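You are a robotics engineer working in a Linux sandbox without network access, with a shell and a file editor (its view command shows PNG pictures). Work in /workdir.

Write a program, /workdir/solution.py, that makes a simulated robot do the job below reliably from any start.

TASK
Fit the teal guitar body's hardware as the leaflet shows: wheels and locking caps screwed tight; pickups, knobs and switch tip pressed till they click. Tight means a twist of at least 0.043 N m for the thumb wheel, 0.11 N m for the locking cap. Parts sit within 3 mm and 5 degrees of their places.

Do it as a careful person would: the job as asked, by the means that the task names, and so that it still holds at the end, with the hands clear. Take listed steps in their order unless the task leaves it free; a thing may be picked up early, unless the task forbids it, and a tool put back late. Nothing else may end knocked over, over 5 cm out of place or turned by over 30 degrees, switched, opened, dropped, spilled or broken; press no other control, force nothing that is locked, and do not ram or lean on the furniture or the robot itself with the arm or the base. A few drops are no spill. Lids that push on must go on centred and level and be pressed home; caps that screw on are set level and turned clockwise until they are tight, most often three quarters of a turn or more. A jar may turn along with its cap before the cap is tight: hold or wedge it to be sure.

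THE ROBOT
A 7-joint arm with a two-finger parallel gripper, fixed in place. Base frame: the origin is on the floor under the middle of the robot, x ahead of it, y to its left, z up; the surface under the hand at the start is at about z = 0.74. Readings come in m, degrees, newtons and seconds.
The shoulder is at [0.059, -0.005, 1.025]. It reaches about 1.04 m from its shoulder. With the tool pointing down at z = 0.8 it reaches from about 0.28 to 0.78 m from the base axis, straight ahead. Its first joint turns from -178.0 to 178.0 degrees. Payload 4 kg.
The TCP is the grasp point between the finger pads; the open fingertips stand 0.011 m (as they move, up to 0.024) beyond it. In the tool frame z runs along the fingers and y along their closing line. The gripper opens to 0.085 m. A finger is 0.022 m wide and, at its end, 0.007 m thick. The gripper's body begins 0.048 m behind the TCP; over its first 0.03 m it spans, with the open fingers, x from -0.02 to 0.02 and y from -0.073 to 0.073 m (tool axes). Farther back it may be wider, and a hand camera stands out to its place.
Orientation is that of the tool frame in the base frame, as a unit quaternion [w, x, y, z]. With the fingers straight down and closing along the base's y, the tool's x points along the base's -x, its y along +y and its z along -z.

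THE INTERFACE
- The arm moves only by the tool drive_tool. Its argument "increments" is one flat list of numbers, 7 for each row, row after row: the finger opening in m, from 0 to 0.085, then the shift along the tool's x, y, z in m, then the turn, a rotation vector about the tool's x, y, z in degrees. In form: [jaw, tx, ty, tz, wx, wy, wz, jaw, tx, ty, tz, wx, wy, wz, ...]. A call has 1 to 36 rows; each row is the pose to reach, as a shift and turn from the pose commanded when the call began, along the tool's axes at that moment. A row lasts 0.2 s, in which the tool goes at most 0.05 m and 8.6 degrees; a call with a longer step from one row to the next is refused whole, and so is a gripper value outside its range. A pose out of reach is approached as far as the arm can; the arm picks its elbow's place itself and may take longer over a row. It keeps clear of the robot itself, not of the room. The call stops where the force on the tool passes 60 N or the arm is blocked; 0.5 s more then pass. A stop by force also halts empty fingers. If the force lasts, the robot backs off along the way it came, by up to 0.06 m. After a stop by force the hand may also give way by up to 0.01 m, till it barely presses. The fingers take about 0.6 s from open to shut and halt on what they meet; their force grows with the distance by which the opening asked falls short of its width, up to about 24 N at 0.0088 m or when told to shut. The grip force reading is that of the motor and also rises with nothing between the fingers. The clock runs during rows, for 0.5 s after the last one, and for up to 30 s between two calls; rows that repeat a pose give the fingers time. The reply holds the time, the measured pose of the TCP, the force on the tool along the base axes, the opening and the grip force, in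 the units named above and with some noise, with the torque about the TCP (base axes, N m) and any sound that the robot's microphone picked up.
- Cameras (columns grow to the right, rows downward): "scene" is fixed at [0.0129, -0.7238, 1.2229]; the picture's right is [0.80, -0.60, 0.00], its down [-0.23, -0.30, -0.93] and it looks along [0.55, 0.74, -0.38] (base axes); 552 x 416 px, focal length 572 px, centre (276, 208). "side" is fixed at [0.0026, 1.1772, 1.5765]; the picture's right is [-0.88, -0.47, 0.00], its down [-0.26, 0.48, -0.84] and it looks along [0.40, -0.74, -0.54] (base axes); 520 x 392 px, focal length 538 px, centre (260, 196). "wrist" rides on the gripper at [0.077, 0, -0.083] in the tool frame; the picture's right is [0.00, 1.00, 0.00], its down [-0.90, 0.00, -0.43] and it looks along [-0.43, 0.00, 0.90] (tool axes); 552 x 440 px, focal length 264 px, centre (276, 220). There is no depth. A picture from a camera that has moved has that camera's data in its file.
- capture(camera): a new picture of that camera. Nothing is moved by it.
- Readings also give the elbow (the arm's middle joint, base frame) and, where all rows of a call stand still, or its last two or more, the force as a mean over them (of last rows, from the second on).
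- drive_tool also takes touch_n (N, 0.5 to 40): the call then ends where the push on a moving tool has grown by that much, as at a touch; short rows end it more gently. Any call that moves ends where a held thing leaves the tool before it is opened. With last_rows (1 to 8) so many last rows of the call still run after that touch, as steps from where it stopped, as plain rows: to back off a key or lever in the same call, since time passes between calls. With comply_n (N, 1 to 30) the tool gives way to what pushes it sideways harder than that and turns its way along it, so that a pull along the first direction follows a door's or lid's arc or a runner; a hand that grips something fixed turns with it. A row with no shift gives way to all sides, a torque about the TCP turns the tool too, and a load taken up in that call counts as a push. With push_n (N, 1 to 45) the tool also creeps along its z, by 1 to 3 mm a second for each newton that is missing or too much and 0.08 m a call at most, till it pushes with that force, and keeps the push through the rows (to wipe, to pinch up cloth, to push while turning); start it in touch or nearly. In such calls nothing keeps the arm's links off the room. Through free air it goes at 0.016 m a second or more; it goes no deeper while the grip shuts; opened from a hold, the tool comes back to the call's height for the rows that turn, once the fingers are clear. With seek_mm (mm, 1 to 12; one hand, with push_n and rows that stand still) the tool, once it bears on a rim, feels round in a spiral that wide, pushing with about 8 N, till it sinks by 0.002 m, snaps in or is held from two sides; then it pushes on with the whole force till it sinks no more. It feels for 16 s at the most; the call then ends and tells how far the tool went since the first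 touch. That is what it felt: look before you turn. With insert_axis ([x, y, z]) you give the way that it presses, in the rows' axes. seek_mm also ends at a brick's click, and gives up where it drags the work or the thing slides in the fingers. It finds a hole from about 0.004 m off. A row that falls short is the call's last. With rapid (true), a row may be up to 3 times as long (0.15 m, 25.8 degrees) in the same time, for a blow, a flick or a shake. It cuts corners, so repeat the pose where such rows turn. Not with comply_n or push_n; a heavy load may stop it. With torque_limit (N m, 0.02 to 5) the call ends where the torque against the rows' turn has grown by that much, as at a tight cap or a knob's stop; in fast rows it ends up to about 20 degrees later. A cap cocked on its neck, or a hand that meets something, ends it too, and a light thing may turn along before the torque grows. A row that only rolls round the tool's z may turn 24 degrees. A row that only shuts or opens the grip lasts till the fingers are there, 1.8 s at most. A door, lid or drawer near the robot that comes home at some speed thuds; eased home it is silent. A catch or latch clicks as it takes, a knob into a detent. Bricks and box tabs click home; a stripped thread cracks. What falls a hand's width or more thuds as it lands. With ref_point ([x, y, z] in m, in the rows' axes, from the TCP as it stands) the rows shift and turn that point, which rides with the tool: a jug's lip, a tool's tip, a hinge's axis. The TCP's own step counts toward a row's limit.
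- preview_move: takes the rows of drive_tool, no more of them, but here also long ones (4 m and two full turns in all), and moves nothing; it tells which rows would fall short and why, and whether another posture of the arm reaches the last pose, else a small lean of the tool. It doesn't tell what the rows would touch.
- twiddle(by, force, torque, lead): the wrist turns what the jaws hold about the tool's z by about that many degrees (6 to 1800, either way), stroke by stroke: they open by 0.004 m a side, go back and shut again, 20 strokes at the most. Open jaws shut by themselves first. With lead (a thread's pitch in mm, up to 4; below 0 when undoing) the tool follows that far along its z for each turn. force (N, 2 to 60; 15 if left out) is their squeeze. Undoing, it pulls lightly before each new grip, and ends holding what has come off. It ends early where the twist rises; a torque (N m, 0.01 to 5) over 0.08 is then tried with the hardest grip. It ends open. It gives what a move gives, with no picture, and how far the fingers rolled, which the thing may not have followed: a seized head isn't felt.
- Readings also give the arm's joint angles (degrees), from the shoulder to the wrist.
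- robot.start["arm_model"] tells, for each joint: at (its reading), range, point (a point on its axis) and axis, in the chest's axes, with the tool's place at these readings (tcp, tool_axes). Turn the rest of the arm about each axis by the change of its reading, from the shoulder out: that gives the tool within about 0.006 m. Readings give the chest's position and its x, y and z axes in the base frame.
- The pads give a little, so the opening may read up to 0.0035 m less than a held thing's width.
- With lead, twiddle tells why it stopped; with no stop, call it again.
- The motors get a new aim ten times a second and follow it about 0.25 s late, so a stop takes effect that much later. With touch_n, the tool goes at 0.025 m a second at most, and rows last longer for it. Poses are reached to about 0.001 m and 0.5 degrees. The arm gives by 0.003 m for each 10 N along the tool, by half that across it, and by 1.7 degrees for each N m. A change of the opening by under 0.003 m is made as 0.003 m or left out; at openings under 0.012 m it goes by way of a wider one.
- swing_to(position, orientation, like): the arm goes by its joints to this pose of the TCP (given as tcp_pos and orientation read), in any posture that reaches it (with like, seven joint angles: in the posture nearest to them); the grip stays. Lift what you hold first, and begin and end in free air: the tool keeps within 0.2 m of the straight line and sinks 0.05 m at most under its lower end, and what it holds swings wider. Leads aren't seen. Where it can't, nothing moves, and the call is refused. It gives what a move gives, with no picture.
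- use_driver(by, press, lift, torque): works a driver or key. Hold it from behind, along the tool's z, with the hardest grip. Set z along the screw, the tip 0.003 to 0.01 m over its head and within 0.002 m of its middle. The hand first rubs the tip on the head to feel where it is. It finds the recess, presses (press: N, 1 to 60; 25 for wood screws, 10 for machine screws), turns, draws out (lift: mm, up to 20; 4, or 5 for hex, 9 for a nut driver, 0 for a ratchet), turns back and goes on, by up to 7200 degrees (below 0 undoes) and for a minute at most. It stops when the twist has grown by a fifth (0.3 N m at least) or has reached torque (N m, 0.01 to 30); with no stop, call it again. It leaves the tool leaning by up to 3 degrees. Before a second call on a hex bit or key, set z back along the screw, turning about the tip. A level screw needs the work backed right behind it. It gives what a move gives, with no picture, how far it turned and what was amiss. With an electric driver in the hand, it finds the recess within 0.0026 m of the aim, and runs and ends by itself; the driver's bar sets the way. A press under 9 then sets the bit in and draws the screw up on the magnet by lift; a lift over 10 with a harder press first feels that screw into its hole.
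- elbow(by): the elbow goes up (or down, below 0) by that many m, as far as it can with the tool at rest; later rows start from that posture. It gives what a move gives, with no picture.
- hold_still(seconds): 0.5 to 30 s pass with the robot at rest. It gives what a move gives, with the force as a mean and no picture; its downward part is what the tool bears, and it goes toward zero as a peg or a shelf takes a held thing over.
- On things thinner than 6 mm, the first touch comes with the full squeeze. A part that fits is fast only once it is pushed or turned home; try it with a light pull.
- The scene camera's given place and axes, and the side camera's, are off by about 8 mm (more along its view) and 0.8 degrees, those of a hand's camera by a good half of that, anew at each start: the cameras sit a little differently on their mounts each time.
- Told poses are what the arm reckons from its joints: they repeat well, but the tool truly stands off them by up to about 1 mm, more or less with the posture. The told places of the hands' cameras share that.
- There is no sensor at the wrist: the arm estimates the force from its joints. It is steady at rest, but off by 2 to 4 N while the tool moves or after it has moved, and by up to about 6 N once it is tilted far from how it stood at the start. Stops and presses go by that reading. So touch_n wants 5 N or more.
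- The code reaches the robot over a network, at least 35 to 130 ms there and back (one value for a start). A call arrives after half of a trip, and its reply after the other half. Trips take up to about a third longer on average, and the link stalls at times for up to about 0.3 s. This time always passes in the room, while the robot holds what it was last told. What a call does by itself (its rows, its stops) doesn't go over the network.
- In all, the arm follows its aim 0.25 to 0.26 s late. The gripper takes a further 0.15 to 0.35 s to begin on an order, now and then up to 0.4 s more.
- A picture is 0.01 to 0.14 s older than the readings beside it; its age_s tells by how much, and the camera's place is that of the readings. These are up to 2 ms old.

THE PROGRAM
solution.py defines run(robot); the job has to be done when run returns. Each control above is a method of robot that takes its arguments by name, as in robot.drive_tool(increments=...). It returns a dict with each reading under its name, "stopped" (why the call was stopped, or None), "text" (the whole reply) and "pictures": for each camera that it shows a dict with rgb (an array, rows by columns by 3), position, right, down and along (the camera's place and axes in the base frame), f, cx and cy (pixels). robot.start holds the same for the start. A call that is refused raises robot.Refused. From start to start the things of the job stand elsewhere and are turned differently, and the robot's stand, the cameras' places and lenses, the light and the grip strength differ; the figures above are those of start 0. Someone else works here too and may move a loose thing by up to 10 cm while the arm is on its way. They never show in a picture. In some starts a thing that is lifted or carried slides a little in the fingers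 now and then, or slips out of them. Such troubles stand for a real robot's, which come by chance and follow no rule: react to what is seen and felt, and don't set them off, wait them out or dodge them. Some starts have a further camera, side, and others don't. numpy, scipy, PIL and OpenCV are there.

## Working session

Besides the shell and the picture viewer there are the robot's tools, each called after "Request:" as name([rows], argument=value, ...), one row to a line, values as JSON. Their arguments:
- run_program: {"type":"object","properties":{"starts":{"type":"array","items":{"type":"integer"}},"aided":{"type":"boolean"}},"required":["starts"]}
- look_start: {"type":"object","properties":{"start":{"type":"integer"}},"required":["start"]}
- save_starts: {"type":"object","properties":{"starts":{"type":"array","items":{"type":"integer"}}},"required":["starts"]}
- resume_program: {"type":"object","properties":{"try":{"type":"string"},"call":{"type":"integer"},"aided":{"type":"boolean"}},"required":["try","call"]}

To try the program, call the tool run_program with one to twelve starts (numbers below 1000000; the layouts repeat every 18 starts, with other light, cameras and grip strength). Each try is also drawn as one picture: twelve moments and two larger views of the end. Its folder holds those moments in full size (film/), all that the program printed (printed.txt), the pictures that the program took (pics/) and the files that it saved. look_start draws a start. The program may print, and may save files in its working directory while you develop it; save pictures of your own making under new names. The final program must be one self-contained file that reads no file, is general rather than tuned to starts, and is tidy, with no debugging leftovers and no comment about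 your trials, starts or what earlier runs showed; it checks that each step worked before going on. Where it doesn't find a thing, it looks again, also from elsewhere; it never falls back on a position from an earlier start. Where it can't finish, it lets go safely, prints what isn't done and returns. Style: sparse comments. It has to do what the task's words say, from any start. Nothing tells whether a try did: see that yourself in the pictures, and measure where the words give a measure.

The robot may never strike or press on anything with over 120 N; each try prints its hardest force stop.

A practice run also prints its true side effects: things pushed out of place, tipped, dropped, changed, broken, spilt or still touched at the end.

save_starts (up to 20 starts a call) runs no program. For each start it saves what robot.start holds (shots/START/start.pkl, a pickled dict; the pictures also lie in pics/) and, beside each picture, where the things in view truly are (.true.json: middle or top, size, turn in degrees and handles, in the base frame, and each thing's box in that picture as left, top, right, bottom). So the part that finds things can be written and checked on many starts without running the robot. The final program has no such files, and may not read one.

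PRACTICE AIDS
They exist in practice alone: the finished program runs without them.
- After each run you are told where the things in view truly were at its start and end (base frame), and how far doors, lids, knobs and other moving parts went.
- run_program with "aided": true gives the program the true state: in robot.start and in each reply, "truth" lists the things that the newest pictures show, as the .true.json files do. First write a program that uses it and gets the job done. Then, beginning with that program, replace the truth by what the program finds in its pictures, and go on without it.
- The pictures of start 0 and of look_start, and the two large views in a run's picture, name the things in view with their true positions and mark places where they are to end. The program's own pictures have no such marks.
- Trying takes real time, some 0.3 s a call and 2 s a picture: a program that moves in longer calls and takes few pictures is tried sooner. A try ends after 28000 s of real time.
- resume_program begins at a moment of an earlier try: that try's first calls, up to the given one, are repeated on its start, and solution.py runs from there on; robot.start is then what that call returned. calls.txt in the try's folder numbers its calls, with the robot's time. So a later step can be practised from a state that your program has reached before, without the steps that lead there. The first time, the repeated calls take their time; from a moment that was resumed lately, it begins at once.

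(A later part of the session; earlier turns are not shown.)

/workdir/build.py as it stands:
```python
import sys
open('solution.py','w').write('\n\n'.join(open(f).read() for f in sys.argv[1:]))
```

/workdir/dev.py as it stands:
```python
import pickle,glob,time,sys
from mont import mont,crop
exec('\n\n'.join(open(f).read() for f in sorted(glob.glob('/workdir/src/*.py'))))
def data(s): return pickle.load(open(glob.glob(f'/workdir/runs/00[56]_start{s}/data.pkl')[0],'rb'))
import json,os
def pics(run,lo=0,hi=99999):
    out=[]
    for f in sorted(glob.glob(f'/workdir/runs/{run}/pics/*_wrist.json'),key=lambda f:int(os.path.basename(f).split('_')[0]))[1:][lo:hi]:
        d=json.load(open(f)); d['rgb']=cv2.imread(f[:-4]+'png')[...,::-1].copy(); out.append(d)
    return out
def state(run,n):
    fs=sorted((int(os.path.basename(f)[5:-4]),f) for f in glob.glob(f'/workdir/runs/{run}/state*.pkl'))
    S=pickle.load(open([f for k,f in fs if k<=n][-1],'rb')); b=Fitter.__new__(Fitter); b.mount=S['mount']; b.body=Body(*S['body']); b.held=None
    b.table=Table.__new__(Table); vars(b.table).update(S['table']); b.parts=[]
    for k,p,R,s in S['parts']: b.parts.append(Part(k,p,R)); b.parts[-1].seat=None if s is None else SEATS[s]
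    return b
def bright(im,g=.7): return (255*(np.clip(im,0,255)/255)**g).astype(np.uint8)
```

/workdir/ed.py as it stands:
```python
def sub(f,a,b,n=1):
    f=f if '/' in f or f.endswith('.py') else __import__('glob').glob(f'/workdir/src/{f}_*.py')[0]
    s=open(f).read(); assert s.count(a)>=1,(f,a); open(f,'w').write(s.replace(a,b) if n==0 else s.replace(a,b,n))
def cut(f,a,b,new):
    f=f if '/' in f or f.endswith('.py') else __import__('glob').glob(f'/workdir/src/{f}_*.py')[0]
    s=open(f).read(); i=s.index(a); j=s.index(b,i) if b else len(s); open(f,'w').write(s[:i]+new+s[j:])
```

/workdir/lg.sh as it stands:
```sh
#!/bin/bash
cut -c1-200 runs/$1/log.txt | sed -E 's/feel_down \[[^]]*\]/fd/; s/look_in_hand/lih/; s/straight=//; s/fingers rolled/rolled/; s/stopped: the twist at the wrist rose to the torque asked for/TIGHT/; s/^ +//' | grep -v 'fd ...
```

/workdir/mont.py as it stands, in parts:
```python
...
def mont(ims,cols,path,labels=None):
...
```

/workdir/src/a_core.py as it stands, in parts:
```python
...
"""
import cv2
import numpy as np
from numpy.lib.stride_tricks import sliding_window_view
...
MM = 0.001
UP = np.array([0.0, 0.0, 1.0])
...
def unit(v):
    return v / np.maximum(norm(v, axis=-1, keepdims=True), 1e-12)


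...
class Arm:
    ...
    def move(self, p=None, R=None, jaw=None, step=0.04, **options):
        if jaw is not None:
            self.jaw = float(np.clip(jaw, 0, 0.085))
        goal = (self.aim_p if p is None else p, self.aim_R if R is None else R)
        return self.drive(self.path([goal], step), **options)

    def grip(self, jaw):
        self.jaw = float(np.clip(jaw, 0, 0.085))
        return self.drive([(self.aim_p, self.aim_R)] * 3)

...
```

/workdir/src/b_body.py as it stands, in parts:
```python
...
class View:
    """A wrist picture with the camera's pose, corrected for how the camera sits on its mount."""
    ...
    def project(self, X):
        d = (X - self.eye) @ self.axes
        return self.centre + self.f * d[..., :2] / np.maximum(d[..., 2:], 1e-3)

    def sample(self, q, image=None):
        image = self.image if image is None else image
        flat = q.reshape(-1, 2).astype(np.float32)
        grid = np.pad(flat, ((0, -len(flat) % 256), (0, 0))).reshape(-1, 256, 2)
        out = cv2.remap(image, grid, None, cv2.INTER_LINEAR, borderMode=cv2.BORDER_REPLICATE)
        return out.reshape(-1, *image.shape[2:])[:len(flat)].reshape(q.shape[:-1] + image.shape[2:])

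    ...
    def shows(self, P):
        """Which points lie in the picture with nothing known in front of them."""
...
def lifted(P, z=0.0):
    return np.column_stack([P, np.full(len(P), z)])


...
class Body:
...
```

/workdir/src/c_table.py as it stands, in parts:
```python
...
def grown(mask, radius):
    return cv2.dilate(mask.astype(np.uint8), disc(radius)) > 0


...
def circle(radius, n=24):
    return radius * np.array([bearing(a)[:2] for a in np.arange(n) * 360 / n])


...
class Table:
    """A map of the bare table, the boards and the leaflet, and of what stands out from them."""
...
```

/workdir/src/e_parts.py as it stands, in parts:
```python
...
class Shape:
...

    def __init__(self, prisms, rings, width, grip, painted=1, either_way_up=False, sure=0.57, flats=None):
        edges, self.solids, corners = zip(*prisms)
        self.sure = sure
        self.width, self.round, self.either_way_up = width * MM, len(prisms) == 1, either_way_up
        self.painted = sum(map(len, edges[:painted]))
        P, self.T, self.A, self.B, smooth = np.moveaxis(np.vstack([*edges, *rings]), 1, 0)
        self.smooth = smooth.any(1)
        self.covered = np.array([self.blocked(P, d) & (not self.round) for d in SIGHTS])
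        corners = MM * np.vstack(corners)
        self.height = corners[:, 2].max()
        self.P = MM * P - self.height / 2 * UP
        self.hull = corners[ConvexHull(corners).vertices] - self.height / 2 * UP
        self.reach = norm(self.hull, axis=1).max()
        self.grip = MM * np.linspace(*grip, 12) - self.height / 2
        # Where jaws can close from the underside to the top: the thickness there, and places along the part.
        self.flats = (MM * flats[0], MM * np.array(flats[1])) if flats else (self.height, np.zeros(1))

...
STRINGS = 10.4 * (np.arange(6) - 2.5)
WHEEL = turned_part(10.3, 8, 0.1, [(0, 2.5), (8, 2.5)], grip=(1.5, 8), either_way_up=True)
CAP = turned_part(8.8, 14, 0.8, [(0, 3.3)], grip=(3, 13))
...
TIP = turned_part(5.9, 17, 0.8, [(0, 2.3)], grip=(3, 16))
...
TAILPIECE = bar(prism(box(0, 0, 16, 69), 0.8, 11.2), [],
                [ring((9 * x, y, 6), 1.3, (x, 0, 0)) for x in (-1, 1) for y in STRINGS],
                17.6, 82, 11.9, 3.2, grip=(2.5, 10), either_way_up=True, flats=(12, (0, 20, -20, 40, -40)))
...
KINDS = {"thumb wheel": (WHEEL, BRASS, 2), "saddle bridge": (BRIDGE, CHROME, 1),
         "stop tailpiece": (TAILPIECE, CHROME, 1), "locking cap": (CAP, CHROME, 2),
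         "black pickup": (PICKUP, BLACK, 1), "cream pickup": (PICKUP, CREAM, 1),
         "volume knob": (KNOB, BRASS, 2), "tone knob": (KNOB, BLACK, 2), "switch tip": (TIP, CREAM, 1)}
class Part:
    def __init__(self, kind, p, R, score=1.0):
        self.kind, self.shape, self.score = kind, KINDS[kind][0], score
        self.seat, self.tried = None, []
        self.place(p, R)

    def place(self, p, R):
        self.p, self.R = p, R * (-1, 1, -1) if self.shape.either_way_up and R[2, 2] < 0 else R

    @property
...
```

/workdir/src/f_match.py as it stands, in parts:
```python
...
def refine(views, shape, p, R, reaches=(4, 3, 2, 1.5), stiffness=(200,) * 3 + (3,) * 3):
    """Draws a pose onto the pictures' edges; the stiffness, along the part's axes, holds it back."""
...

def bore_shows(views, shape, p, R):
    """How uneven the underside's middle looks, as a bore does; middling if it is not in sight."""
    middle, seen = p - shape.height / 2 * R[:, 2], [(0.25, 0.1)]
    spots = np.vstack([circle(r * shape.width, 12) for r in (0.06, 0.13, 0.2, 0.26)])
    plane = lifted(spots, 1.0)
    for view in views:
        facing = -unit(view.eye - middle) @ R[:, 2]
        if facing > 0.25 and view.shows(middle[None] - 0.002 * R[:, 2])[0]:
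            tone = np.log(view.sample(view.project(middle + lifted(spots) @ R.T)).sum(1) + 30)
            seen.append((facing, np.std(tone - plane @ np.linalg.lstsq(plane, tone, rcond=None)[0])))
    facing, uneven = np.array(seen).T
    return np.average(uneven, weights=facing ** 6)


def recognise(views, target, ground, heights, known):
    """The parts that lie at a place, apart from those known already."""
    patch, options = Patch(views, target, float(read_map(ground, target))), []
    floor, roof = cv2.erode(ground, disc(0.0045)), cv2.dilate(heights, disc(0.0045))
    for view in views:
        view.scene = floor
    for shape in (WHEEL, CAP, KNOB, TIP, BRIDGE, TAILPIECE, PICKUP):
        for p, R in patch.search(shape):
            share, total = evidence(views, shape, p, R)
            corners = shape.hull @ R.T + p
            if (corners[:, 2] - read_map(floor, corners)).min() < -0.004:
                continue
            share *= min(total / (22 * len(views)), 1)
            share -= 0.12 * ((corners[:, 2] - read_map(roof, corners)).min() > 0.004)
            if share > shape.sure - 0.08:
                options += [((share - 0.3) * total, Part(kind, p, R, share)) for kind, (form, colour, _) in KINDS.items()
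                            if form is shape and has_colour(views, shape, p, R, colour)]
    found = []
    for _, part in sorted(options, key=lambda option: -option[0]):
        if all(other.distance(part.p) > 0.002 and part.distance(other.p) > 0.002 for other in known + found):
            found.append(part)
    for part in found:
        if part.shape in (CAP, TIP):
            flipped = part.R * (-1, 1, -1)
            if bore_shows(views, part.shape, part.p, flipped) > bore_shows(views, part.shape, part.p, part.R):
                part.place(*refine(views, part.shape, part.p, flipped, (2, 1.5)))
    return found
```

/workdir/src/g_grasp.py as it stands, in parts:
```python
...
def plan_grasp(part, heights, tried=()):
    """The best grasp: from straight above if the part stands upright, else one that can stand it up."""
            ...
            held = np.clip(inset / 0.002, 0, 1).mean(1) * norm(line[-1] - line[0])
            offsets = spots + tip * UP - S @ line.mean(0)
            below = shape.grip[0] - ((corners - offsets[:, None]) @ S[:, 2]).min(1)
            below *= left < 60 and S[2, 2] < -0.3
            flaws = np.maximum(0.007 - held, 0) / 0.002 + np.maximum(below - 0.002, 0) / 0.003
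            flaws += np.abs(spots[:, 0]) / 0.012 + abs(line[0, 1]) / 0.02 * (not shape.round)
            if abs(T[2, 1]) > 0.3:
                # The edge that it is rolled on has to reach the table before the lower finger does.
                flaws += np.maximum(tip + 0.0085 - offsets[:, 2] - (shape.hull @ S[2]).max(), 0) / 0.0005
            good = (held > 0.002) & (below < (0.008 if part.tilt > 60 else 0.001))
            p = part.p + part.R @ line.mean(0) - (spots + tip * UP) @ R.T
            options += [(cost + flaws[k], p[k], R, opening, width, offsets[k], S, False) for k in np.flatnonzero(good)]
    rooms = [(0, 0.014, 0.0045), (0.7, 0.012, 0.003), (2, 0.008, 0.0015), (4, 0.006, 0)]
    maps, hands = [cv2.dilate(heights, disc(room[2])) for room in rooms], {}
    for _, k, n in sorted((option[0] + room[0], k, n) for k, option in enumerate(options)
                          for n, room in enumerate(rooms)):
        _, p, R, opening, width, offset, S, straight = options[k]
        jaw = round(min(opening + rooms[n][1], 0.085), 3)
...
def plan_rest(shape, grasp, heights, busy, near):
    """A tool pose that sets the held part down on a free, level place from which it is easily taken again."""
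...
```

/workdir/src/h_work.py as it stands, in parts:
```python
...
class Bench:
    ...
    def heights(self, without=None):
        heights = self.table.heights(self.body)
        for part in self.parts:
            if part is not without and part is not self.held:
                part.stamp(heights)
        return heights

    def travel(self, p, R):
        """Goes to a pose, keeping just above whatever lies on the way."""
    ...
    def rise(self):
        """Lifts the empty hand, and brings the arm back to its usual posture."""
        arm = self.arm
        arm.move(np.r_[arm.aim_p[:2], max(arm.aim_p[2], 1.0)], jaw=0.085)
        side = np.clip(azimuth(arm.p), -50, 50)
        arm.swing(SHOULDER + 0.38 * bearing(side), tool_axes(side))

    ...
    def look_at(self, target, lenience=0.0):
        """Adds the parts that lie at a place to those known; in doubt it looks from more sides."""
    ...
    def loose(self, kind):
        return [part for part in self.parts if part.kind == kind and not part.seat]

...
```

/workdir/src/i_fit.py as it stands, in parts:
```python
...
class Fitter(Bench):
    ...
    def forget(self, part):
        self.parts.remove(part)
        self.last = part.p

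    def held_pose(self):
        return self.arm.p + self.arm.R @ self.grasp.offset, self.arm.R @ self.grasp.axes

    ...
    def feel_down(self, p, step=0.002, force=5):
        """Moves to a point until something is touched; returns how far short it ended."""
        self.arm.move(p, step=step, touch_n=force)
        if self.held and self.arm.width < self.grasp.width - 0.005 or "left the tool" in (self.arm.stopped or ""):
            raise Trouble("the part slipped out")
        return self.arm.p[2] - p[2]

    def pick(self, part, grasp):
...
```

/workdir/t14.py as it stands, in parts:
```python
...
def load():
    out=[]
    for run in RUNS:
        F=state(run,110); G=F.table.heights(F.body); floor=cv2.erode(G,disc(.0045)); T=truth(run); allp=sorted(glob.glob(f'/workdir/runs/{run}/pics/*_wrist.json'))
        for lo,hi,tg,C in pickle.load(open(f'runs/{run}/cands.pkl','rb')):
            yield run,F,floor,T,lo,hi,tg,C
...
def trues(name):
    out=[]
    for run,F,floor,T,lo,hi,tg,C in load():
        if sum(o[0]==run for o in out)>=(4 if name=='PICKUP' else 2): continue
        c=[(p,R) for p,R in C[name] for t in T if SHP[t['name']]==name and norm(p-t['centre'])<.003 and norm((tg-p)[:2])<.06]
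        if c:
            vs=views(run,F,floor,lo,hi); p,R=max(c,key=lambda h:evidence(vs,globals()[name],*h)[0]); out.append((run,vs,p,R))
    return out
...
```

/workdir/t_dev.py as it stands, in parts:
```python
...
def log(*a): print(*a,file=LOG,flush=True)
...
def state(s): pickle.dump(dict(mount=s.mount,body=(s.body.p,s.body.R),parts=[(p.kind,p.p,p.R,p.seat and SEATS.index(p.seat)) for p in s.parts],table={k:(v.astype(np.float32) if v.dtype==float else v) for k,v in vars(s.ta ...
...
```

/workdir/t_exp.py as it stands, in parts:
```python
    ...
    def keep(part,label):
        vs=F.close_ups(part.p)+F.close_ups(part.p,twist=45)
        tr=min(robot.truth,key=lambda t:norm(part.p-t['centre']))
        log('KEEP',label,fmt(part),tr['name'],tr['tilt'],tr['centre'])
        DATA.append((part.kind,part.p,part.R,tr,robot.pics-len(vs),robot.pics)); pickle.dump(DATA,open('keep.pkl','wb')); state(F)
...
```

Request:
run_program(starts=[67,85,103], aided=true)

```text
start 67: the program ran to its end; ended at 894 s after 635 calls; force stops 0; side effects: none; picture: runs/015_start67/film.png
truly, at the start (base frame, m): guitar body middle [0.593, 0.03, 0.773], turned -90.0 degrees; saddle bridge middle [0.448, 0.43, 0.747], turned 85.0 degrees; stop tailpiece middle [0.523, -0.19, 0.749], turned -92.0 degrees; thumb wheel middle [0.596, 0.496, 0.744], turned 15.0 degrees; locking cap middle [0.642, -0.29, 0.756], turned -106.0 degrees; thumb wheel middle [0.629, 0.394, 0.753], turned 28.0 degrees; locking cap middle [0.468, -0.323, 0.756], turned 149.0 degrees; guitar pickup middle [0.795, -0.245, 0.755], turned 104.0 degrees; guitar pickup middle [0.528, 0.31, 0.764], turned 180.0 degrees; volume knob middle [0.584, -0.439, 0.747], turned -174.0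 degrees; volume knob middle [0.489, -0.384, 0.747], turned 130.0 degrees; tone knob middle [0.56, 0.398, 0.756], turned -74.0 degrees; tone knob middle [0.495, 0.459, 0.747], turned 83.0 degrees; switch tip middle [0.625, -0.251, 0.755], turned -50.0 degrees; brown hardware board middle [0.593, -0.275, 0.744], turned -90.0 degrees
truly, at the end (base frame, m): guitar body middle [0.593, 0.03, 0.773], turned -90.0 degrees; saddle bridge middle [0.481, 0.502, 0.747], turned 108.0 degrees; stop tailpiece middle [0.509, -0.481, 0.746], turned -111.0 degrees; thumb wheel middle [0.596, 0.496, 0.744], turned 15.0 degrees; locking cap middle [0.642, -0.29, 0.756], turned -106.0 degrees; thumb wheel middle [0.596, 0.353, 0.753], turned -148.0 degrees; locking cap middle [0.468, -0.323, 0.756], turned 149.0 degrees; guitar pickup middle [0.795, -0.245, 0.755], turned 104.0 degrees; guitar pickup middle [0.528, 0.31, 0.764], turned 180.0 degrees; volume knob middle [0.584, -0.439, 0.747], turned -174.0 degrees; volume knob middle [0.489, -0.384, 0.747], turned 130.0 degrees; tone knob middle [0.56, 0.398, 0.756], turned -74.0 degrees; tone knob middle [0.495, 0.459, 0.747], turned 83.0 degrees; beige hardware board middle [0.593, 0.345, 0.744], turned -90.0 degrees; guitar leaflet middle [0.942, 0.114, 0.873], turned -78.0 degrees

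start 85: the program ran to its end; ended at 1098 s after 742 calls; force stops 0; side effects: none; picture: runs/015_start85/film.png
truly, at the start (base frame, m): guitar body middle [0.593, 0.03, 0.773], turned -90.0 degrees; saddle bridge middle [0.448, 0.43, 0.747], turned 85.0 degrees; stop tailpiece middle [0.523, -0.19, 0.749], turned -92.0 degrees; thumb wheel middle [0.596, 0.496, 0.744], turned 15.0 degrees; locking cap middle [0.642, -0.29, 0.756], turned -106.0 degrees; thumb wheel middle [0.629, 0.394, 0.753], turned 28.0 degrees; locking cap middle [0.468, -0.323, 0.756], turned 149.0 degrees; guitar pickup middle [0.795, -0.245, 0.755], turned 104.0 degrees; guitar pickup middle [0.528, 0.31, 0.764], turned 180.0 degrees; volume knob middle [0.584, -0.439, 0.747], turned -174.0 degrees; volume knob middle [0.489, -0.384, 0.747], turned 130.0 degrees; tone knob middle [0.56, 0.398, 0.756], turned -74.0 degrees; tone knob middle [0.495, 0.459, 0.747], turned 83.0 degrees; switch tip middle [0.625, -0.251, 0.755], turned -50.0 degrees; brown hardware board middle [0.593, -0.275, 0.744], turned -90.0 degrees
truly, at the end (base frame, m): guitar body middle [0.593, 0.03, 0.773], turned -90.0 degrees; saddle bridge middle [0.481, 0.501, 0.747], turned 111.0 degrees; stop tailpiece middle [0.495, -0.489, 0.746], turned -146.0 degrees; thumb wheel middle [0.596, 0.496, 0.744], turned 15.0 degrees; locking cap middle [0.642, -0.29, 0.756], turned -106.0 degrees; thumb wheel middle [0.626, 0.325, 0.753], turned -128.0 degrees; locking cap middle [0.468, -0.323, 0.756], turned 149.0 degrees; guitar pickup middle [0.795, -0.245, 0.755], turned 104.0 degrees; guitar pickup middle [0.528, 0.31, 0.764], turned 180.0 degrees; volume knob middle [0.584, -0.439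, 0.747], turned -174.0 degrees; volume knob middle [0.489, -0.384, 0.747], turned 130.0 degrees; tone knob middle [0.56, 0.398, 0.756], turned -74.0 degrees; tone knob middle [0.495, 0.459, 0.747], turned 83.0 degrees; switch tip middle [0.625, -0.251, 0.755], turned -50.0 degrees; beige hardware board middle [0.593, 0.345, 0.744], turned -90.0 degrees; guitar leaflet middle [0.942, 0.114, 0.873], turned -78.0 degrees

start 103: the program ran to its end; ended at 1049 s after 744 calls; force stops 0; side effects: none; picture: runs/015_start103/film.png
truly, at the start (base frame, m): guitar body middle [0.593, 0.03, 0.773], turned -90.0 degrees; saddle bridge middle [0.448, 0.43, 0.747], turned 85.0 degrees; stop tailpiece middle [0.523, -0.19, 0.749], turned -92.0 degrees; thumb wheel middle [0.596, 0.496, 0.744], turned 15.0 degrees; locking cap middle [0.642, -0.29, 0.756], turned -106.0 degrees; thumb wheel middle [0.629, 0.394, 0.753], turned 28.0 degrees; locking cap middle [0.468, -0.323, 0.756], turned 149.0 degrees; guitar pickup middle [0.795, -0.245, 0.755], turned 104.0 degrees; guitar pickup middle [0.528, 0.31, 0.764], turned 180.0 degrees; volume knob middle [0.584, -0.439, 0.747], turned -174.0 degrees; volume knob middle [0.489, -0.384, 0.747], turned 130.0 degrees; tone knob middle [0.56, 0.398, 0.756], turned -74.0 degrees; tone knob middle [0.495, 0.459, 0.747], turned 83.0 degrees; switch tip middle [0.625, -0.251, 0.755], turned -50.0 degrees; beige hardware board middle [0.593, 0.345, 0.744], turned -90.0 degrees
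truly, at the end (base frame, m): guitar body middle [0.593, 0.03, 0.773], turned -90.0 degrees; saddle bridge middle [0.48, 0.5, 0.747], turned 110.0 degrees; stop tailpiece middle [0.507, -0.481, 0.746], turned 69.0 degrees; thumb wheel middle [0.596, 0.496, 0.744], turned 15.0 degrees; locking cap middle [0.642, -0.29, 0.756], turned -106.0 degrees; thumb wheel middle [0.608, 0.335, 0.753], turned 91.0 degrees; locking cap middle [0.468, -0.323, 0.756], turned 149.0 degrees; guitar pickup middle [0.795, -0.245, 0.755], turned 104.0 degrees; guitar pickup middle [0.528, 0.31, 0.764], turned 180.0 degrees; volume knob middle [0.584, -0.439, 0.747], turned -174.0 degrees; volume knob middle [0.489, -0.384, 0.747], turned 130.0 degrees; tone knob middle [0.56, 0.398, 0.756], turned -74.0 degrees; tone knob middle [0.495, 0.459, 0.747], turned 83.0 degrees; switch tip middle [0.625, -0.251, 0.755], turned -50.0 degrees; beige hardware board middle [0.593, 0.345, 0.744], turned -90.0 degrees
```

```bash
cd /workdir && for s in 67 85 103; do echo == $s; ./lg.sh 015_start$s | sed -n '/KEEP/,$p' | grep -v 'put_down *$\|rise\|look_at.*-> (<' | sed -E 's/\[0\.[0-9]+, -?0\.[0-9]+, (0\.[0-9]+)\]/z\1/g; s/ j\[.*//; s/(saddle|stop|thumb) //g' | cut -c1-130; done
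```

```text
== 67
KEEP 0 <bridge z0.7461 T90 s0.70> bridge 90 z0.747
c294 p97 pick <bridge z0.7461 T90 s0.70> G(False tilt10 yaw-4 jaw0.023 off[42.4, -1.9, 28.5]) -> True w0.0092
c301 p98 fd -> 0.0083 
KEEP 1 <bridge z0.746 T90 s0.70> bridge 90 z0.747
c353 p114 pick <bridge z0.746 T90 s0.70> G(False tilt10 yaw21 jaw0.023 off[42.3, -1.9, 28.7]) -> True w0.0092
c360 p115 fd -> 0.0089 
KEEP 2 <bridge z0.746 T90 s0.69> bridge 90 z0.747
c412 p131 pick <bridge z0.746 T90 s0.69> G(False tilt10 yaw18 jaw0.023 off[42.3, -1.9, 28.8]) -> True w0.0092
c419 p132 fd -> 0.0087 
KEEP 0 <tailpiece z0.7483 T89 s0.65> tailpiece 90 z0.749
c471 p148 pick <tailpiece z0.7483 T89 s0.65> G(False tilt1 yaw-2 jaw0.026 off[-0.0, 0.0, 26.3]) -> True w0.012
c478 p149 fd -> 0.0053 
KEEP 1 <tailpiece z0.7454 T0 s0.74> tailpiece 0 z0.746
c518 p161 pick <tailpiece z0.7454 T180 s0.74> G(False tilt10 yaw-60 jaw0.032 off[3.9, 0.0, 20.8]) -> True w0.0181
c525 p162 fd -> 0.0074 
KEEP 2 <tailpiece z0.7453 T0 s0.75> tailpiece 0 z0.746
KEEP 0 <wheel z0.7518 T0 s0.82> wheel 0 z0.753
c589 p182 pick <wheel z0.7518 T180 s0.82> G(False tilt10 yaw109 jaw0.035 off[7.9, 0.0, 22.3]) -> True w0.0209
c596 p183 fd -> 0.0090 
KEEP 1 <wheel z0.7522 T0 s0.85> wheel 0 z0.753
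END 635 195 893.7 630
== 85
KEEP 0 <bridge z0.7461 T88 s0.72> bridge 90 z0.747
c284 p93 pick <bridge z0.7461 T88 s0.72> G(False tilt10 yaw-4 jaw0.023 off[42.4, -1.9, 28.6]) -> True w0.0092
c291 p94 fd -> 0.0081 
KEEP 1 <bridge z0.7462 T89 s0.70> bridge 90 z0.747
c343 p110 pick <bridge z0.7462 T89 s0.70> G(False tilt10 yaw21 jaw0.023 off[42.4, -1.9, 28.6]) -> True w0.0088
c350 p111 fd -> 0.0084 
KEEP 2 <bridge z0.7464 T89 s0.69> bridge 90 z0.747
c402 p127 pick <bridge z0.7464 T89 s0.69> G(False tilt10 yaw17 jaw0.023 off[42.4, -1.9, 28.6]) -> True w0.0092
c409 p128 fd -> 0.0083 
KEEP 0 <tailpiece z0.7486 T90 s0.67> tailpiece 90 z0.749
c461 p144 pick <tailpiece z0.7486 T90 s0.67> G(False tilt0 yaw-2 jaw0.026 off[-0.0, -0.0, 25.3]) -> True w0.012
c468 p145 fd -> 0.0068 
KEEP 1 <tailpiece z0.7454 T0 s0.65> tailpiece 180 z0.746
c508 p157 pick <tailpiece z0.7454 T180 s0.65> G(False tilt10 yaw-40 jaw0.032 off[3.9, 0.0, 20.8]) -> True w0.0179
! drive_tool  z0.821 0.0 [-0.8, 0.0, -0.1] ['stopped in row 9: the held thing left the tool; the commanded pose is now t']
put_down RAISED Trouble stopped in row 9: the held thing left the tool
c515 p158 recover 
KEEP 2 <tailpiece z0.7486 T90 s0.66> tailpiece 90 z0.749
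c565 p174 pick <tailpiece z0.7486 T90 s0.66> G(False tilt10 yaw-2 jaw0.026 off[-0.0, 0.0, 23.3]) -> True w0.012
c572 p175 fd -> 0.0055 
KEEP 3 <tailpiece z0.7454 T0 s0.73> tailpiece 0 z0.746
KEEP 0 <wheel z0.7526 T0 s0.84> wheel 0 z0.753
c636 p195 pick <wheel z0.7526 T180 s0.84> G(False tilt28 yaw-60 jaw0.035 off[7.6, 0.0, 22.4]) -> True w0.02
c643 p196 fd -> 0.0094 
KEEP 1 <wheel z0.7589 T90 s0.72> wheel 90 z0.759
c694 p212 pick <wheel z0.7589 T90 s0.72> G(False tilt36 yaw120 jaw0.033 off[-0.6, -0.0, 23.5]) -> True w0.0208
c701 p213 fd -> 0.0088 
KEEP 2 <wheel z0.7527 T0 s0.84> wheel 0 z0.753
END 742 225 1097.5 741
== 103
KEEP 0 <bridge z0.7466 T88 s0.73> bridge 90 z0.747
c284 p93 pick <bridge z0.7466 T88 s0.73> G(False tilt10 yaw-4 jaw0.023 off[42.3, -1.9, 28.7]) -> True w0.0092
c291 p94 fd -> 0.0072 
KEEP 1 <bridge z0.7465 T89 s0.72> bridge 90 z0.747
c343 p110 pick <bridge z0.7465 T89 s0.72> G(False tilt10 yaw18 jaw0.023 off[42.3, -1.9, 28.7]) -> True w0.0089
c350 p111 fd -> 0.0073 
KEEP 2 <bridge z0.7466 T89 s0.71> bridge 90 z0.747
c402 p127 pick <bridge z0.7466 T89 s0.71> G(False tilt10 yaw18 jaw0.023 off[42.3, -1.9, 28.7]) -> True w0.0092
c409 p128 fd -> 0.0072 
KEEP 0 <tailpiece z0.7488 T90 s0.74> tailpiece 90 z0.749
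c461 p144 pick <tailpiece z0.7488 T90 s0.74> G(False tilt0 yaw-2 jaw0.026 off[-0.0, -0.0, 25.3]) -> True w0.0118
c468 p145 fd -> 0.0053 
KEEP 1 <tailpiece z0.7487 T90 s0.71> tailpiece 90 z0.749
c520 p161 pick <tailpiece z0.7487 T90 s0.71> G(False tilt10 yaw-40 jaw0.026 off[0.0, -0.0, 23.3]) -> True w0.0118
c527 p162 fd -> 0.0054 
KEEP 2 <tailpiece z0.7452 T0 s0.66> tailpiece 180 z0.746
c567 p174 pick <tailpiece z0.7452 T180 s0.66> G(False tilt10 yaw-24 jaw0.032 off[3.9, 0.0, 20.8]) -> True w0.0181
c574 p175 fd -> 0.0081 
KEEP 3 <tailpiece z0.7456 T0 s0.67> tailpiece 180 z0.746
KEEP 0 <wheel z0.7528 T0 s0.86> wheel 0 z0.753
c638 p195 pick <wheel z0.7528 T180 s0.86> G(False tilt36 yaw128 jaw0.035 off[7.6, 0.0, 22.4]) -> True w0.0207
c645 p196 fd -> 0.0103 
KEEP 1 <wheel z0.7587 T90 s0.73> wheel 90 z0.759
c696 p212 pick <wheel z0.7587 T90 s0.73> G(False tilt36 yaw122 jaw0.035 off[-0.6, 0.0, 21.5]) -> True w0.0207
c703 p213 fd -> 0.0102 
KEEP 2 <wheel z0.753 T0 s0.86> wheel 0 z0.753
END 744 225 1049.0 719
```

```bash
cd /workdir && export OMP_NUM_THREADS=1 OPENBLAS_NUM_THREADS=1 && python3 - <<'E'
from ed import *
sub('g','''                flaws += np.maximum(tip + 0.0085 - offsets[:, 2] - (shape.hull @ S[2]).max(), 0) / 0.0005
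''','''                finger = (corners @ T[2]).min() - (width / 2 + 0.008) * abs(T[2, 1])
                flaws += np.maximum(offsets @ T[2] + (shape.hull @ (T @ S)[2]).min() - finger, 0) / 0.0003
''')
E
python3 t10.py 014_start49 | grep 'bridge\|tailp'; cat > t21.py <<'E'
from ds import *
ims=[];L=[]
for run in ('015_start67','015_start85','015_start103'):
    F=state(run,9999)
    for kind,p,R,tr,lo,hi in pickle.load(open(f'runs/{run}/keep.pkl','rb')):
        if kind=='saddle bridge': continue
        vs=[View(q,F.mount) for q in pics(run,lo,hi)]; sh=KINDS[kind][0]
        for sg in (1,-1):
            n=R[:,2]*sg; f=[unit(v.eye-p)@n for v in vs]
            if max(f)<.4: continue
            row=[]
            for k in np.argsort(f)[::-1][:3]:
                v=vs[k]; c=p+n*sh.height/2+(R[:,1]*.041 if sh is TAILPIECE else 0)
                a,b=np.meshgrid(*[np.arange(-11,11,.22)]*2); row.append(bright(v.sample(v.project(c+MM*(a[...,None]*R[:,0]+b[...,None]*R[:,1]))),.7))
            ims.append(np.hstack(row)); L.append(f"{run[9:]} {kind[-5:]} t{tr['tilt']} {sg} {max(f):.2f}")
mont(ims,4,'v/a.png',L)
E
python3 t21.py
```

```text
  saddle bridge T87 r0.58 tool3 w9 j0.014 off[43.  -1.9 26.1] put47 left20 at [0.45 0.48 0.77] 0.1s 0.0s s12 s14 s14 s14 
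  stop tailpiece T90 r0.50 tool0 w12 j0.014 off[ 0.   0.  25.3] put47 left20 at [ 0.52 -0.28  0.78] 0.1s 0.0s s14 s14 1.5
```

View /workdir/v/a.png

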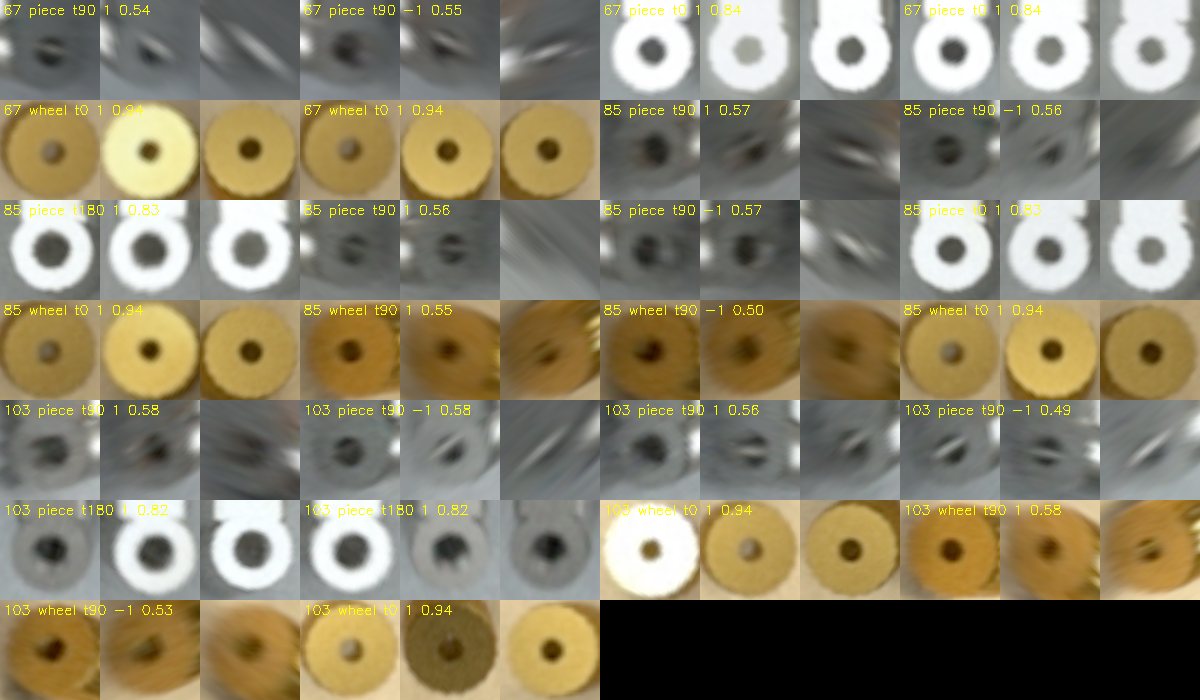

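```bash
cd /workdir && export OMP_NUM_THREADS=1 OPENBLAS_NUM_THREADS=1 && cat > t22.py <<'E'
from t14 import *
def mouth(views,shape,p,R,bores,radius):
    seen=[]; radii=np.linspace(.6,1.8,13)*radius
    for y in bores:
        middle=p-shape.height/2*R[:,2]+y*R[:,1]
        for view in views:
            facing=-unit(view.eye-middle)@R[:,2]
            if facing>.4 and view.shows(middle[None]-.002*R[:,2])[0]:
                P=middle+np.array([lifted(circle(r,24)) for r in radii])@R.T
                tone=np.log(view.sample(view.project(P)).sum(-1)+30)
                tone=tone-np.median(tone[-3:],axis=0); seen.append((facing,np.median(np.abs(tone),axis=1),np.median(tone,axis=1)))
    if not seen: return None
    w=np.array([s[0] for s in seen])**4
    prof=-np.average([s[2] for s in seen],axis=0,weights=w)
    return len(seen),np.mean(prof[4:8])/prof[:3].mean(),prof[:3].mean()
f=lambda m:'-' if m is None else f"n{m[0]} {m[1]:.2f} ({m[2]:.2f})"
for run in ('015_start67','015_start85','015_start103'):
    F=state(run,9999)
    for kind,p,R,tr,lo,hi in pickle.load(open(f'runs/{run}/keep.pkl','rb')):
        if kind=='saddle bridge': continue
        vs=[View(q,F.mount) for q in pics(run,lo,hi)]; sh=KINDS[kind][0]; a=((.041,-.041),.0032) if sh is TAILPIECE else ((0,),.0025)
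        print(run[9:],kind,tr['tilt'],'top',f(mouth(vs,sh,p,R*(-1,1,-1),*a)),'| under',f(mouth(vs,sh,p,R,*a)))
for name,a in (('TAILPIECE',((.041,-.041),.0032)),('WHEEL',((0,),.0025))):
    sh=globals()[name]; o=[]
    for run,vs,p,R in trues(name):
        p,R=refine(vs,sh,p,R,(2,1.5))
        if R[2,2]>0: R=R*(-1,1,-1)
        o.append(run[-2:]+' '+f(mouth(vs,sh,p,R,*a))+('' if R[2,2]<-.5 else '/'+f(mouth(vs,sh,p,R*(-1,1,-1),*a))))
    print(name,'; '.join(o))
E
python3 t22.py
```

```text
67 stop tailpiece 90 top n2 0.27 (0.61) | under n4 0.49 (0.47)
67 stop tailpiece 0 top n16 0.14 (1.19) | under -
67 stop tailpiece 0 top n16 0.14 (1.15) | under -
67 thumb wheel 0 top n8 0.22 (0.90) | under -
67 thumb wheel 0 top n8 0.22 (0.82) | under -
85 stop tailpiece 90 top n4 0.43 (0.59) | under n2 0.20 (0.72)
85 stop tailpiece 180 top n16 0.48 (1.64) | under -
85 stop tailpiece 90 top n4 0.25 (0.57) | under n5 0.37 (0.62)
85 stop tailpiece 0 top n16 0.14 (1.34) | under -
85 thumb wheel 0 top n8 0.21 (0.90) | under -
85 thumb wheel 90 top n2 0.28 (0.74) | under n2 0.40 (0.79)
85 thumb wheel 0 top n8 0.22 (0.85) | under -
103 stop tailpiece 90 top n4 0.47 (0.67) | under n3 0.24 (0.79)
103 stop tailpiece 90 top n5 0.44 (0.68) | under n3 0.26 (0.55)
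103 stop tailpiece 180 top n15 0.54 (1.41) | under -
103 stop tailpiece 180 top n15 0.56 (1.36) | under -
103 thumb wheel 0 top n8 0.19 (0.94) | under -
103 thumb wheel 90 top n1 0.19 (1.03) | under n1 0.36 (0.94)
103 thumb wheel 0 top n8 0.20 (1.02) | under -
TAILPIECE 29 n7 0.13 (1.94); 35 n6 0.13 (1.85); 35 n7 0.15 (1.59); 36 n9 0.12 (1.31); 37 n7 0.11 (1.40); 37 n9 0.12 (1.44); 38 n7 0.18 (1.74); 40 n6 0.14 (1.81); 46 n8 0.14 (1.30); 49 n2 0.75 (0.77)/n2 0.19 (0.49)
WHEEL 29 n4 0.17 (1.55); 29 n4 0.23 (1.10); 35 n4 0.18 (1.53); 35 n4 0.18 (1.29); 36 n4 0.23 (0.95); 36 n4 0.24 (0.97); 37 n4 0.19 (1.10); 37 n4 0.20 (0.92); 38 n4 0.21 (1.42); 38 n4 0.21 (1.70); 40 n4 0.19 (1.55); 40 n4 0.19 (1.42); 46 n4 0.22 (0.95); 46 n4 0.20 (1.15); 48 n4 0.24 (0.81); 48 n4 0.25 (0.78); 49 n4 0.20 (1.57); 49 n4 0.20 (1.33); 52 n4 0.20 (1.21); 52 n4 0.18 (1.41)
```

```bash
cd /workdir && export OMP_NUM_THREADS=1 OPENBLAS_NUM_THREADS=1 && python3 - <<'E'
from ed import *
sub('e','painted=1, either_way_up=False, sure=0.57, flats=None):','painted=1, sure=0.57, flats=None):')
sub('e','''        self.sure = sure
        self.width, self.round, self.either_way_up = width * MM, len(prisms) == 1, either_way_up
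''','''        self.width, self.round, self.sure = width * MM, len(prisms) == 1, sure
''')
sub('e',', either_way_up=True','',0)
sub('e','''        self.seat, self.tried = None, []
        self.place(p, R)

    def place(self, p, R):
        self.p, self.R = p, R * (-1, 1, -1) if self.shape.either_way_up and R[2, 2] < 0 else R
''','''        self.p, self.R, self.seat, self.tried = p, R, None, []

    def place(self, p, R):
        self.p, self.R = p, R
''')
cut('f','def bore_shows','def recognise','''def underside(views, shape, p, R):
    """How much the lower end looks like the underside; about 1 if it cannot be told.

    Caps and the switch tip have their bore there, the others the wider mouth of a through hole.
    """
    bores, radius = ((0.041, -0.041), 0.0032) if shape is TAILPIECE else ((0,), 0.0025)
    blind, seen = shape in (CAP, TIP), [(0.25, 1.0)]
    radii = np.linspace(0.02, 0.26, 13) * shape.width if blind else np.linspace(0.6, 1.8, 13) * radius
    spots = lifted(np.vstack([circle(r) for r in radii]))
    for view, y in product(views, bores):
        middle = p + R @ (0, y, -shape.height / 2)
        facing = -unit(view.eye - middle) @ R[:, 2]
        if facing > (0.25 if blind else 0.4) and view.shows(middle[None] - 0.002 * R[:, 2])[0]:
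            tone = np.log(view.sample(view.project(middle + spots @ R.T)).sum(1) + 30)
            if blind:
                slope = (spots + UP) @ np.linalg.lstsq(spots + UP, tone, rcond=None)[0]
                seen.append((facing, np.std(tone - slope) / 0.1))
            else:
                tone = tone.reshape(13, -1)
                dark = np.median(np.median(tone[-3:], axis=0) - tone, axis=1)
                if dark[:3].mean() > 0.2:
                    seen.append((facing, dark[4:8].mean() / dark[:3].mean() / 0.33))
    facing, look = np.array(seen).T
    return np.average(look, weights=facing ** 5)


''')
sub('f','''        if part.shape in (CAP, TIP):''','''        if part.shape in (CAP, TIP, WHEEL, TAILPIECE):''')
sub('f','if bore_shows(views, part.shape, part.p, flipped) > bore_shows(views, part.shape, part.p, part.R):','if underside(views, part.shape, part.p, flipped) > underside(views, part.shape, part.p, part.R):')
sub('a','import cv2\n','from itertools import product\n\nimport cv2\n')
E
cat > t22.py <<'E'
from t14 import *
def two(vs,sh,p,R): return f"{underside(vs,sh,p,R*(-1,1,-1)):.2f}/{underside(vs,sh,p,R):.2f}"
for run in ('015_start67','015_start85','015_start103'):
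    F=state(run,9999); o=[]
    for kind,p,R,tr,lo,hi in pickle.load(open(f'runs/{run}/keep.pkl','rb')):
        if kind=='saddle bridge': continue
        vs=[View(q,F.mount) for q in pics(run,lo,hi)]; o.append(f"{kind[-5:]} t{tr['tilt']} {two(vs,KINDS[kind][0],p,R)}")
    print(run[9:],'; '.join(o))
for name in ('TAILPIECE','WHEEL','CAP','TIP'):
    sh=globals()[name]; o=[]
    for run,vs,p,R in trues(name):
        p,R=refine(vs,sh,p,R,(2,1.5))
        if R[2,2]<0: R=R*(-1,1,-1)
        o.append(run[-2:]+('L ' if R[2,2]<.5 else ' ')+two(vs,sh,p,R))
    print(name,'; '.join(o))
E
python3 t22.py
cat > t_exp.py <<'E'
def experiment(robot):
    import glob
    run='/workdir/runs/015_start103'
    S=pickle.load(open(run+'/state78.pkl','rb')); F=Fitter(robot); F.mount=S['mount']; F.body=Body(*S['body']); F.table=Table.__new__(Table); vars(F.table).update(S['table'])
    S=pickle.load(open(sorted(glob.glob(run+'/state2*.pkl'))[-1],'rb')); F.parts=[Part(k,p,R) for k,p,R,s in S['parts']]
    arm=F.arm; F.rise()
    def tell(label,kind):
        robot.capture(camera='wrist'); t=[t for t in robot.truth if t['name']==kind]
        log('    ',label,t and (t[0]['tilt'],t[0]['centre'],t[0].get('foot_top_z')),arm.p.round(4),arm.width,arm.reply['wrist_force'])
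    for kind in ('saddle bridge','stop tailpiece'):
        for rnd in range(3):
            part=F.loose(kind)[0]
            if part.tilt<20 or part.tilt>160: break
            if not F.pick(part,plan_grasp(part,F.heights(part))): F.look_at(F.last); continue
            table=F.table; busy = (table.odd > 0.04) | (table.clutter > 0) | grown(~table.top, 0.04)
            p,R=plan_rest(part.shape,F.grasp,F.heights(),busy,arm.p); F.travel(p+.012*UP,R); tell('above',kind)
            F.feel_down(p-.005*UP); tell('touch',kind); part.place(*F.held_pose()); F.held=None
            if rnd!=1: arm.move(arm.p+.001*UP); tell('lift',kind)
            arm.grip(arm.width+(.0045,.003,.009)[rnd]); tell('open',kind)
            away=unit(-arm.R[:,2]*(1,1,0.2)) if rnd==1 else -arm.R[:,2]
            for k in range(4): arm.move(arm.aim_p+.003*away); tell(f'back{k}',kind)
            arm.move(arm.aim_p-.02*arm.R[:,2]); tell('gone',kind); F.forget(part); F.look_at(F.last)
_run=experiment
E
python3 build.py src/*.py t_dev.py t_exp.py && python3 -c "import solution"; rm -f log.txt; ls runs/015_start103/state*
```

```text
67 piece t90 0.82/1.32; piece t0 0.44/1.00; piece t0 0.42/1.00; wheel t0 0.75/1.00; wheel t0 0.71/1.00
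85 piece t90 1.43/0.62; piece t180 1.47/1.00; piece t90 0.79/1.20; piece t0 0.43/1.00; wheel t0 0.68/1.00; wheel t90 0.86/1.23; wheel t0 0.74/1.00
103 piece t90 1.51/0.72; piece t90 1.36/0.81; piece t180 1.65/1.00; piece t180 1.69/1.00; wheel t0 0.63/1.00; wheel t90 0.59/1.07; wheel t0 0.68/1.00
TAILPIECE 29 0.41/1.00; 35 0.43/1.00; 35 0.47/1.00; 36 0.38/1.00; 37 0.35/1.00; 37 0.38/1.00; 38 0.58/1.00; 40 0.44/1.00; 46 0.43/1.00; 49L 2.25/0.53
WHEEL 29 0.53/1.00; 29 0.74/1.00; 35 0.56/1.00; 35 0.60/1.00; 36 0.70/1.00; 36 0.76/1.00; 37 0.59/1.00; 37 0.66/1.00; 38 0.70/1.00; 38 0.66/1.00; 40 0.59/1.00; 40 0.61/1.00; 46 0.69/1.00; 46 0.60/1.00; 48 0.73/1.00; 48 0.78/1.00; 49 0.65/1.00; 49 0.66/1.00; 52 0.64/1.00; 52 0.55/1.00
CAP 29 0.07/1.00; 29 0.07/1.00; 35 0.05/1.00; 35 0.04/1.00; 36 0.04/1.00; 36 0.06/1.00; 37 0.06/1.00; 37L 0.16/3.86; 38 0.07/1.00; 38 0.07/1.00; 40 0.10/1.00; 40 0.13/1.00; 46 0.07/1.00; 46 0.07/1.00; 48 0.04/1.00; 48 0.03/1.00; 49 0.07/1.00; 49 0.05/1.00; 52 0.05/1.00; 52 0.07/1.00
TIP 29 0.06/1.00; 35 0.05/1.00; 36 0.06/1.00; 37 0.07/1.00; 38L 0.46/1.08; 40 0.11/1.00; 46L 0.41/1.54; 49L 0.31/3.66; 52L 0.37/1.24
runs/015_start103/state284.pkl
runs/015_start103/state343.pkl
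runs/015_start103/state402.pkl
runs/015_start103/state461.pkl
runs/015_start103/state520.pkl
runs/015_start103/state567.pkl
runs/015_start103/state614.pkl
runs/015_start103/state638.pkl
runs/015_start103/state696.pkl
runs/015_start103/state744.pkl
runs/015_start103/state78.pkl
```

Request:
run_program(starts=[103], aided=true)

```text
start 103: the program ran to its end; ended at 106 s after 86 calls; force stops 0; side effects: none; picture: runs/016_start103/film.png
truly, at the start (base frame, m): guitar body middle [0.593, 0.03, 0.773], turned -90.0 degrees; saddle bridge middle [0.448, 0.43, 0.747], turned 85.0 degrees; stop tailpiece middle [0.523, -0.19, 0.749], turned -92.0 degrees; thumb wheel middle [0.596, 0.496, 0.744], turned 15.0 degrees; locking cap middle [0.642, -0.29, 0.756], turned -106.0 degrees; thumb wheel middle [0.629, 0.394, 0.753], turned 28.0 degrees; locking cap middle [0.468, -0.323, 0.756], turned 149.0 degrees; guitar pickup middle [0.795, -0.245, 0.755], turned 104.0 degrees; guitar pickup middle [0.528, 0.31, 0.764], turned 180.0 degrees; volume knob middle [0.584, -0.439, 0.747], turned -174.0 degrees; volume knob middle [0.489, -0.384, 0.747], turned 130.0 degrees; tone knob middle [0.56, 0.398, 0.756], turned -74.0 degrees; tone knob middle [0.495, 0.459, 0.747], turned 83.0 degrees; switch tip middle [0.625, -0.251, 0.755], turned -50.0 degrees; beige hardware board middle [0.593, 0.345, 0.744], turned -90.0 degrees
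truly, at the end (base frame, m):
```

```bash
cd /workdir && ./lg.sh 016_start103 | cut -c1-160
```

```text
c0 p0 rise  -> None 
c2 p0 pick <saddle bridge [0.4486, 0.4301, 0.7466] T88 s1.00> G(False tilt2 yaw-4 jaw0.023 off[43.0, -1.9, 26.2]) -> True w0.0092 j[55.0, 49.0, 8.0, 86.0, -10.0
above (45, [0.491, 0.496, 0.761], [0.751, 0.771]) [0.4491 0.4752 0.7771] 0.0092 [-1.2, -0.5, 2.0]
c10 p2 fd -> 0.0044 
touch (44, [0.491, 0.496, 0.75], [0.74, 0.759]) [0.4487 0.4752 0.765 ] 0.0089 [0.3, -0.7, 1.4]
lift (45, [0.491, 0.496, 0.75], [0.741, 0.76]) [0.4486 0.4755 0.7658] 0.0089 [0.3, -0.9, -2.6]
open (32, [0.491, 0.494, 0.749], [0.74, 0.758]) [0.4488 0.4754 0.7659] 0.0137 [-1.0, -0.5, 0.2]
back0 (0, [0.491, 0.491, 0.746], [0.74, 0.753]) [0.4494 0.4731 0.7684] 0.0137 [-0.4, -0.8, -2.9]
back1 (0, [0.491, 0.491, 0.746], [0.74, 0.753]) [0.449  0.4713 0.7702] 0.0137 [-0.6, 0.9, -1.4]
back2 (0, [0.491, 0.491, 0.746], [0.74, 0.753]) [0.4494 0.4692 0.7722] 0.0137 [-4.0, 0.4, -0.6]
back3 (0, [0.491, 0.491, 0.746], [0.74, 0.753]) [0.4485 0.4667 0.7744] 0.0137 [-1.3, 0.5, -0.8]
gone (0, [0.491, 0.491, 0.746], [0.74, 0.753]) [0.4486 0.4521 0.7875] 0.0137 [-1.4, 1.5, -0.4]
c26 p10 look_at [0.4917, 0.4956, 0.7489] -> (<saddle bridge [0.4919, 0.4911, 0.7461] T0 s0.77>) 
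c38 p14 pick <stop tailpiece [0.5234, -0.1898, 0.7488] T90 s1.00> G(False tilt0 yaw-2 jaw0.026 off[-0.0, -0.0, 25.3]) -> True w0.0118 j[-16.0, 45.0, 11.0, 95.0,
above (137, [0.51, -0.476, 0.762], [0.752, 0.773]) [ 0.5215 -0.4622  0.7796] 0.0118 [-1.9, -0.9, 1.8]
c46 p16 fd -> 0.0051 
touch (137, [0.51, -0.475, 0.751], [0.74, 0.761]) [ 0.5218 -0.4616  0.7676] 0.0118 [-1.3, -1.6, 2.9]
lift (137, [0.509, -0.475, 0.751], [0.741, 0.762]) [ 0.5208 -0.4614  0.7681] 0.0118 [-1.8, 0.3, 1.3]
open (141, [0.51, -0.474, 0.75], [0.74, 0.761]) [ 0.5208 -0.4616  0.7683] 0.0163 [-1.8, 0.6, 2.4]
back0 (140, [0.51, -0.474, 0.75], [0.74, 0.761]) [ 0.5225 -0.4595  0.7704] 0.0163 [-2.5, -1.0, 0.8]
back1 (139, [0.511, -0.474, 0.75], [0.74, 0.761]) [ 0.5239 -0.4577  0.7726] 0.0163 [-1.4, 0.7, 0.6]
back2 (180, [0.513, -0.471, 0.746], [0.74, 0.752]) [ 0.5256 -0.4562  0.7748] 0.0159 [-2.3, -0.2, 1.6]
back3 [] [ 0.5272 -0.4546  0.7773] 0.0159 [-2.3, 1.0, 0.2]
gone [] [ 0.536  -0.4437  0.7903] 0.0159 [-2.3, -0.7, 0.6]
c62 p24 look_at [0.5106, -0.4762, 0.7505] -> (<stop tailpiece [0.5128, -0.4714, 0.7456] T179 s0.63>) 
END 86 32 106.2 77
```

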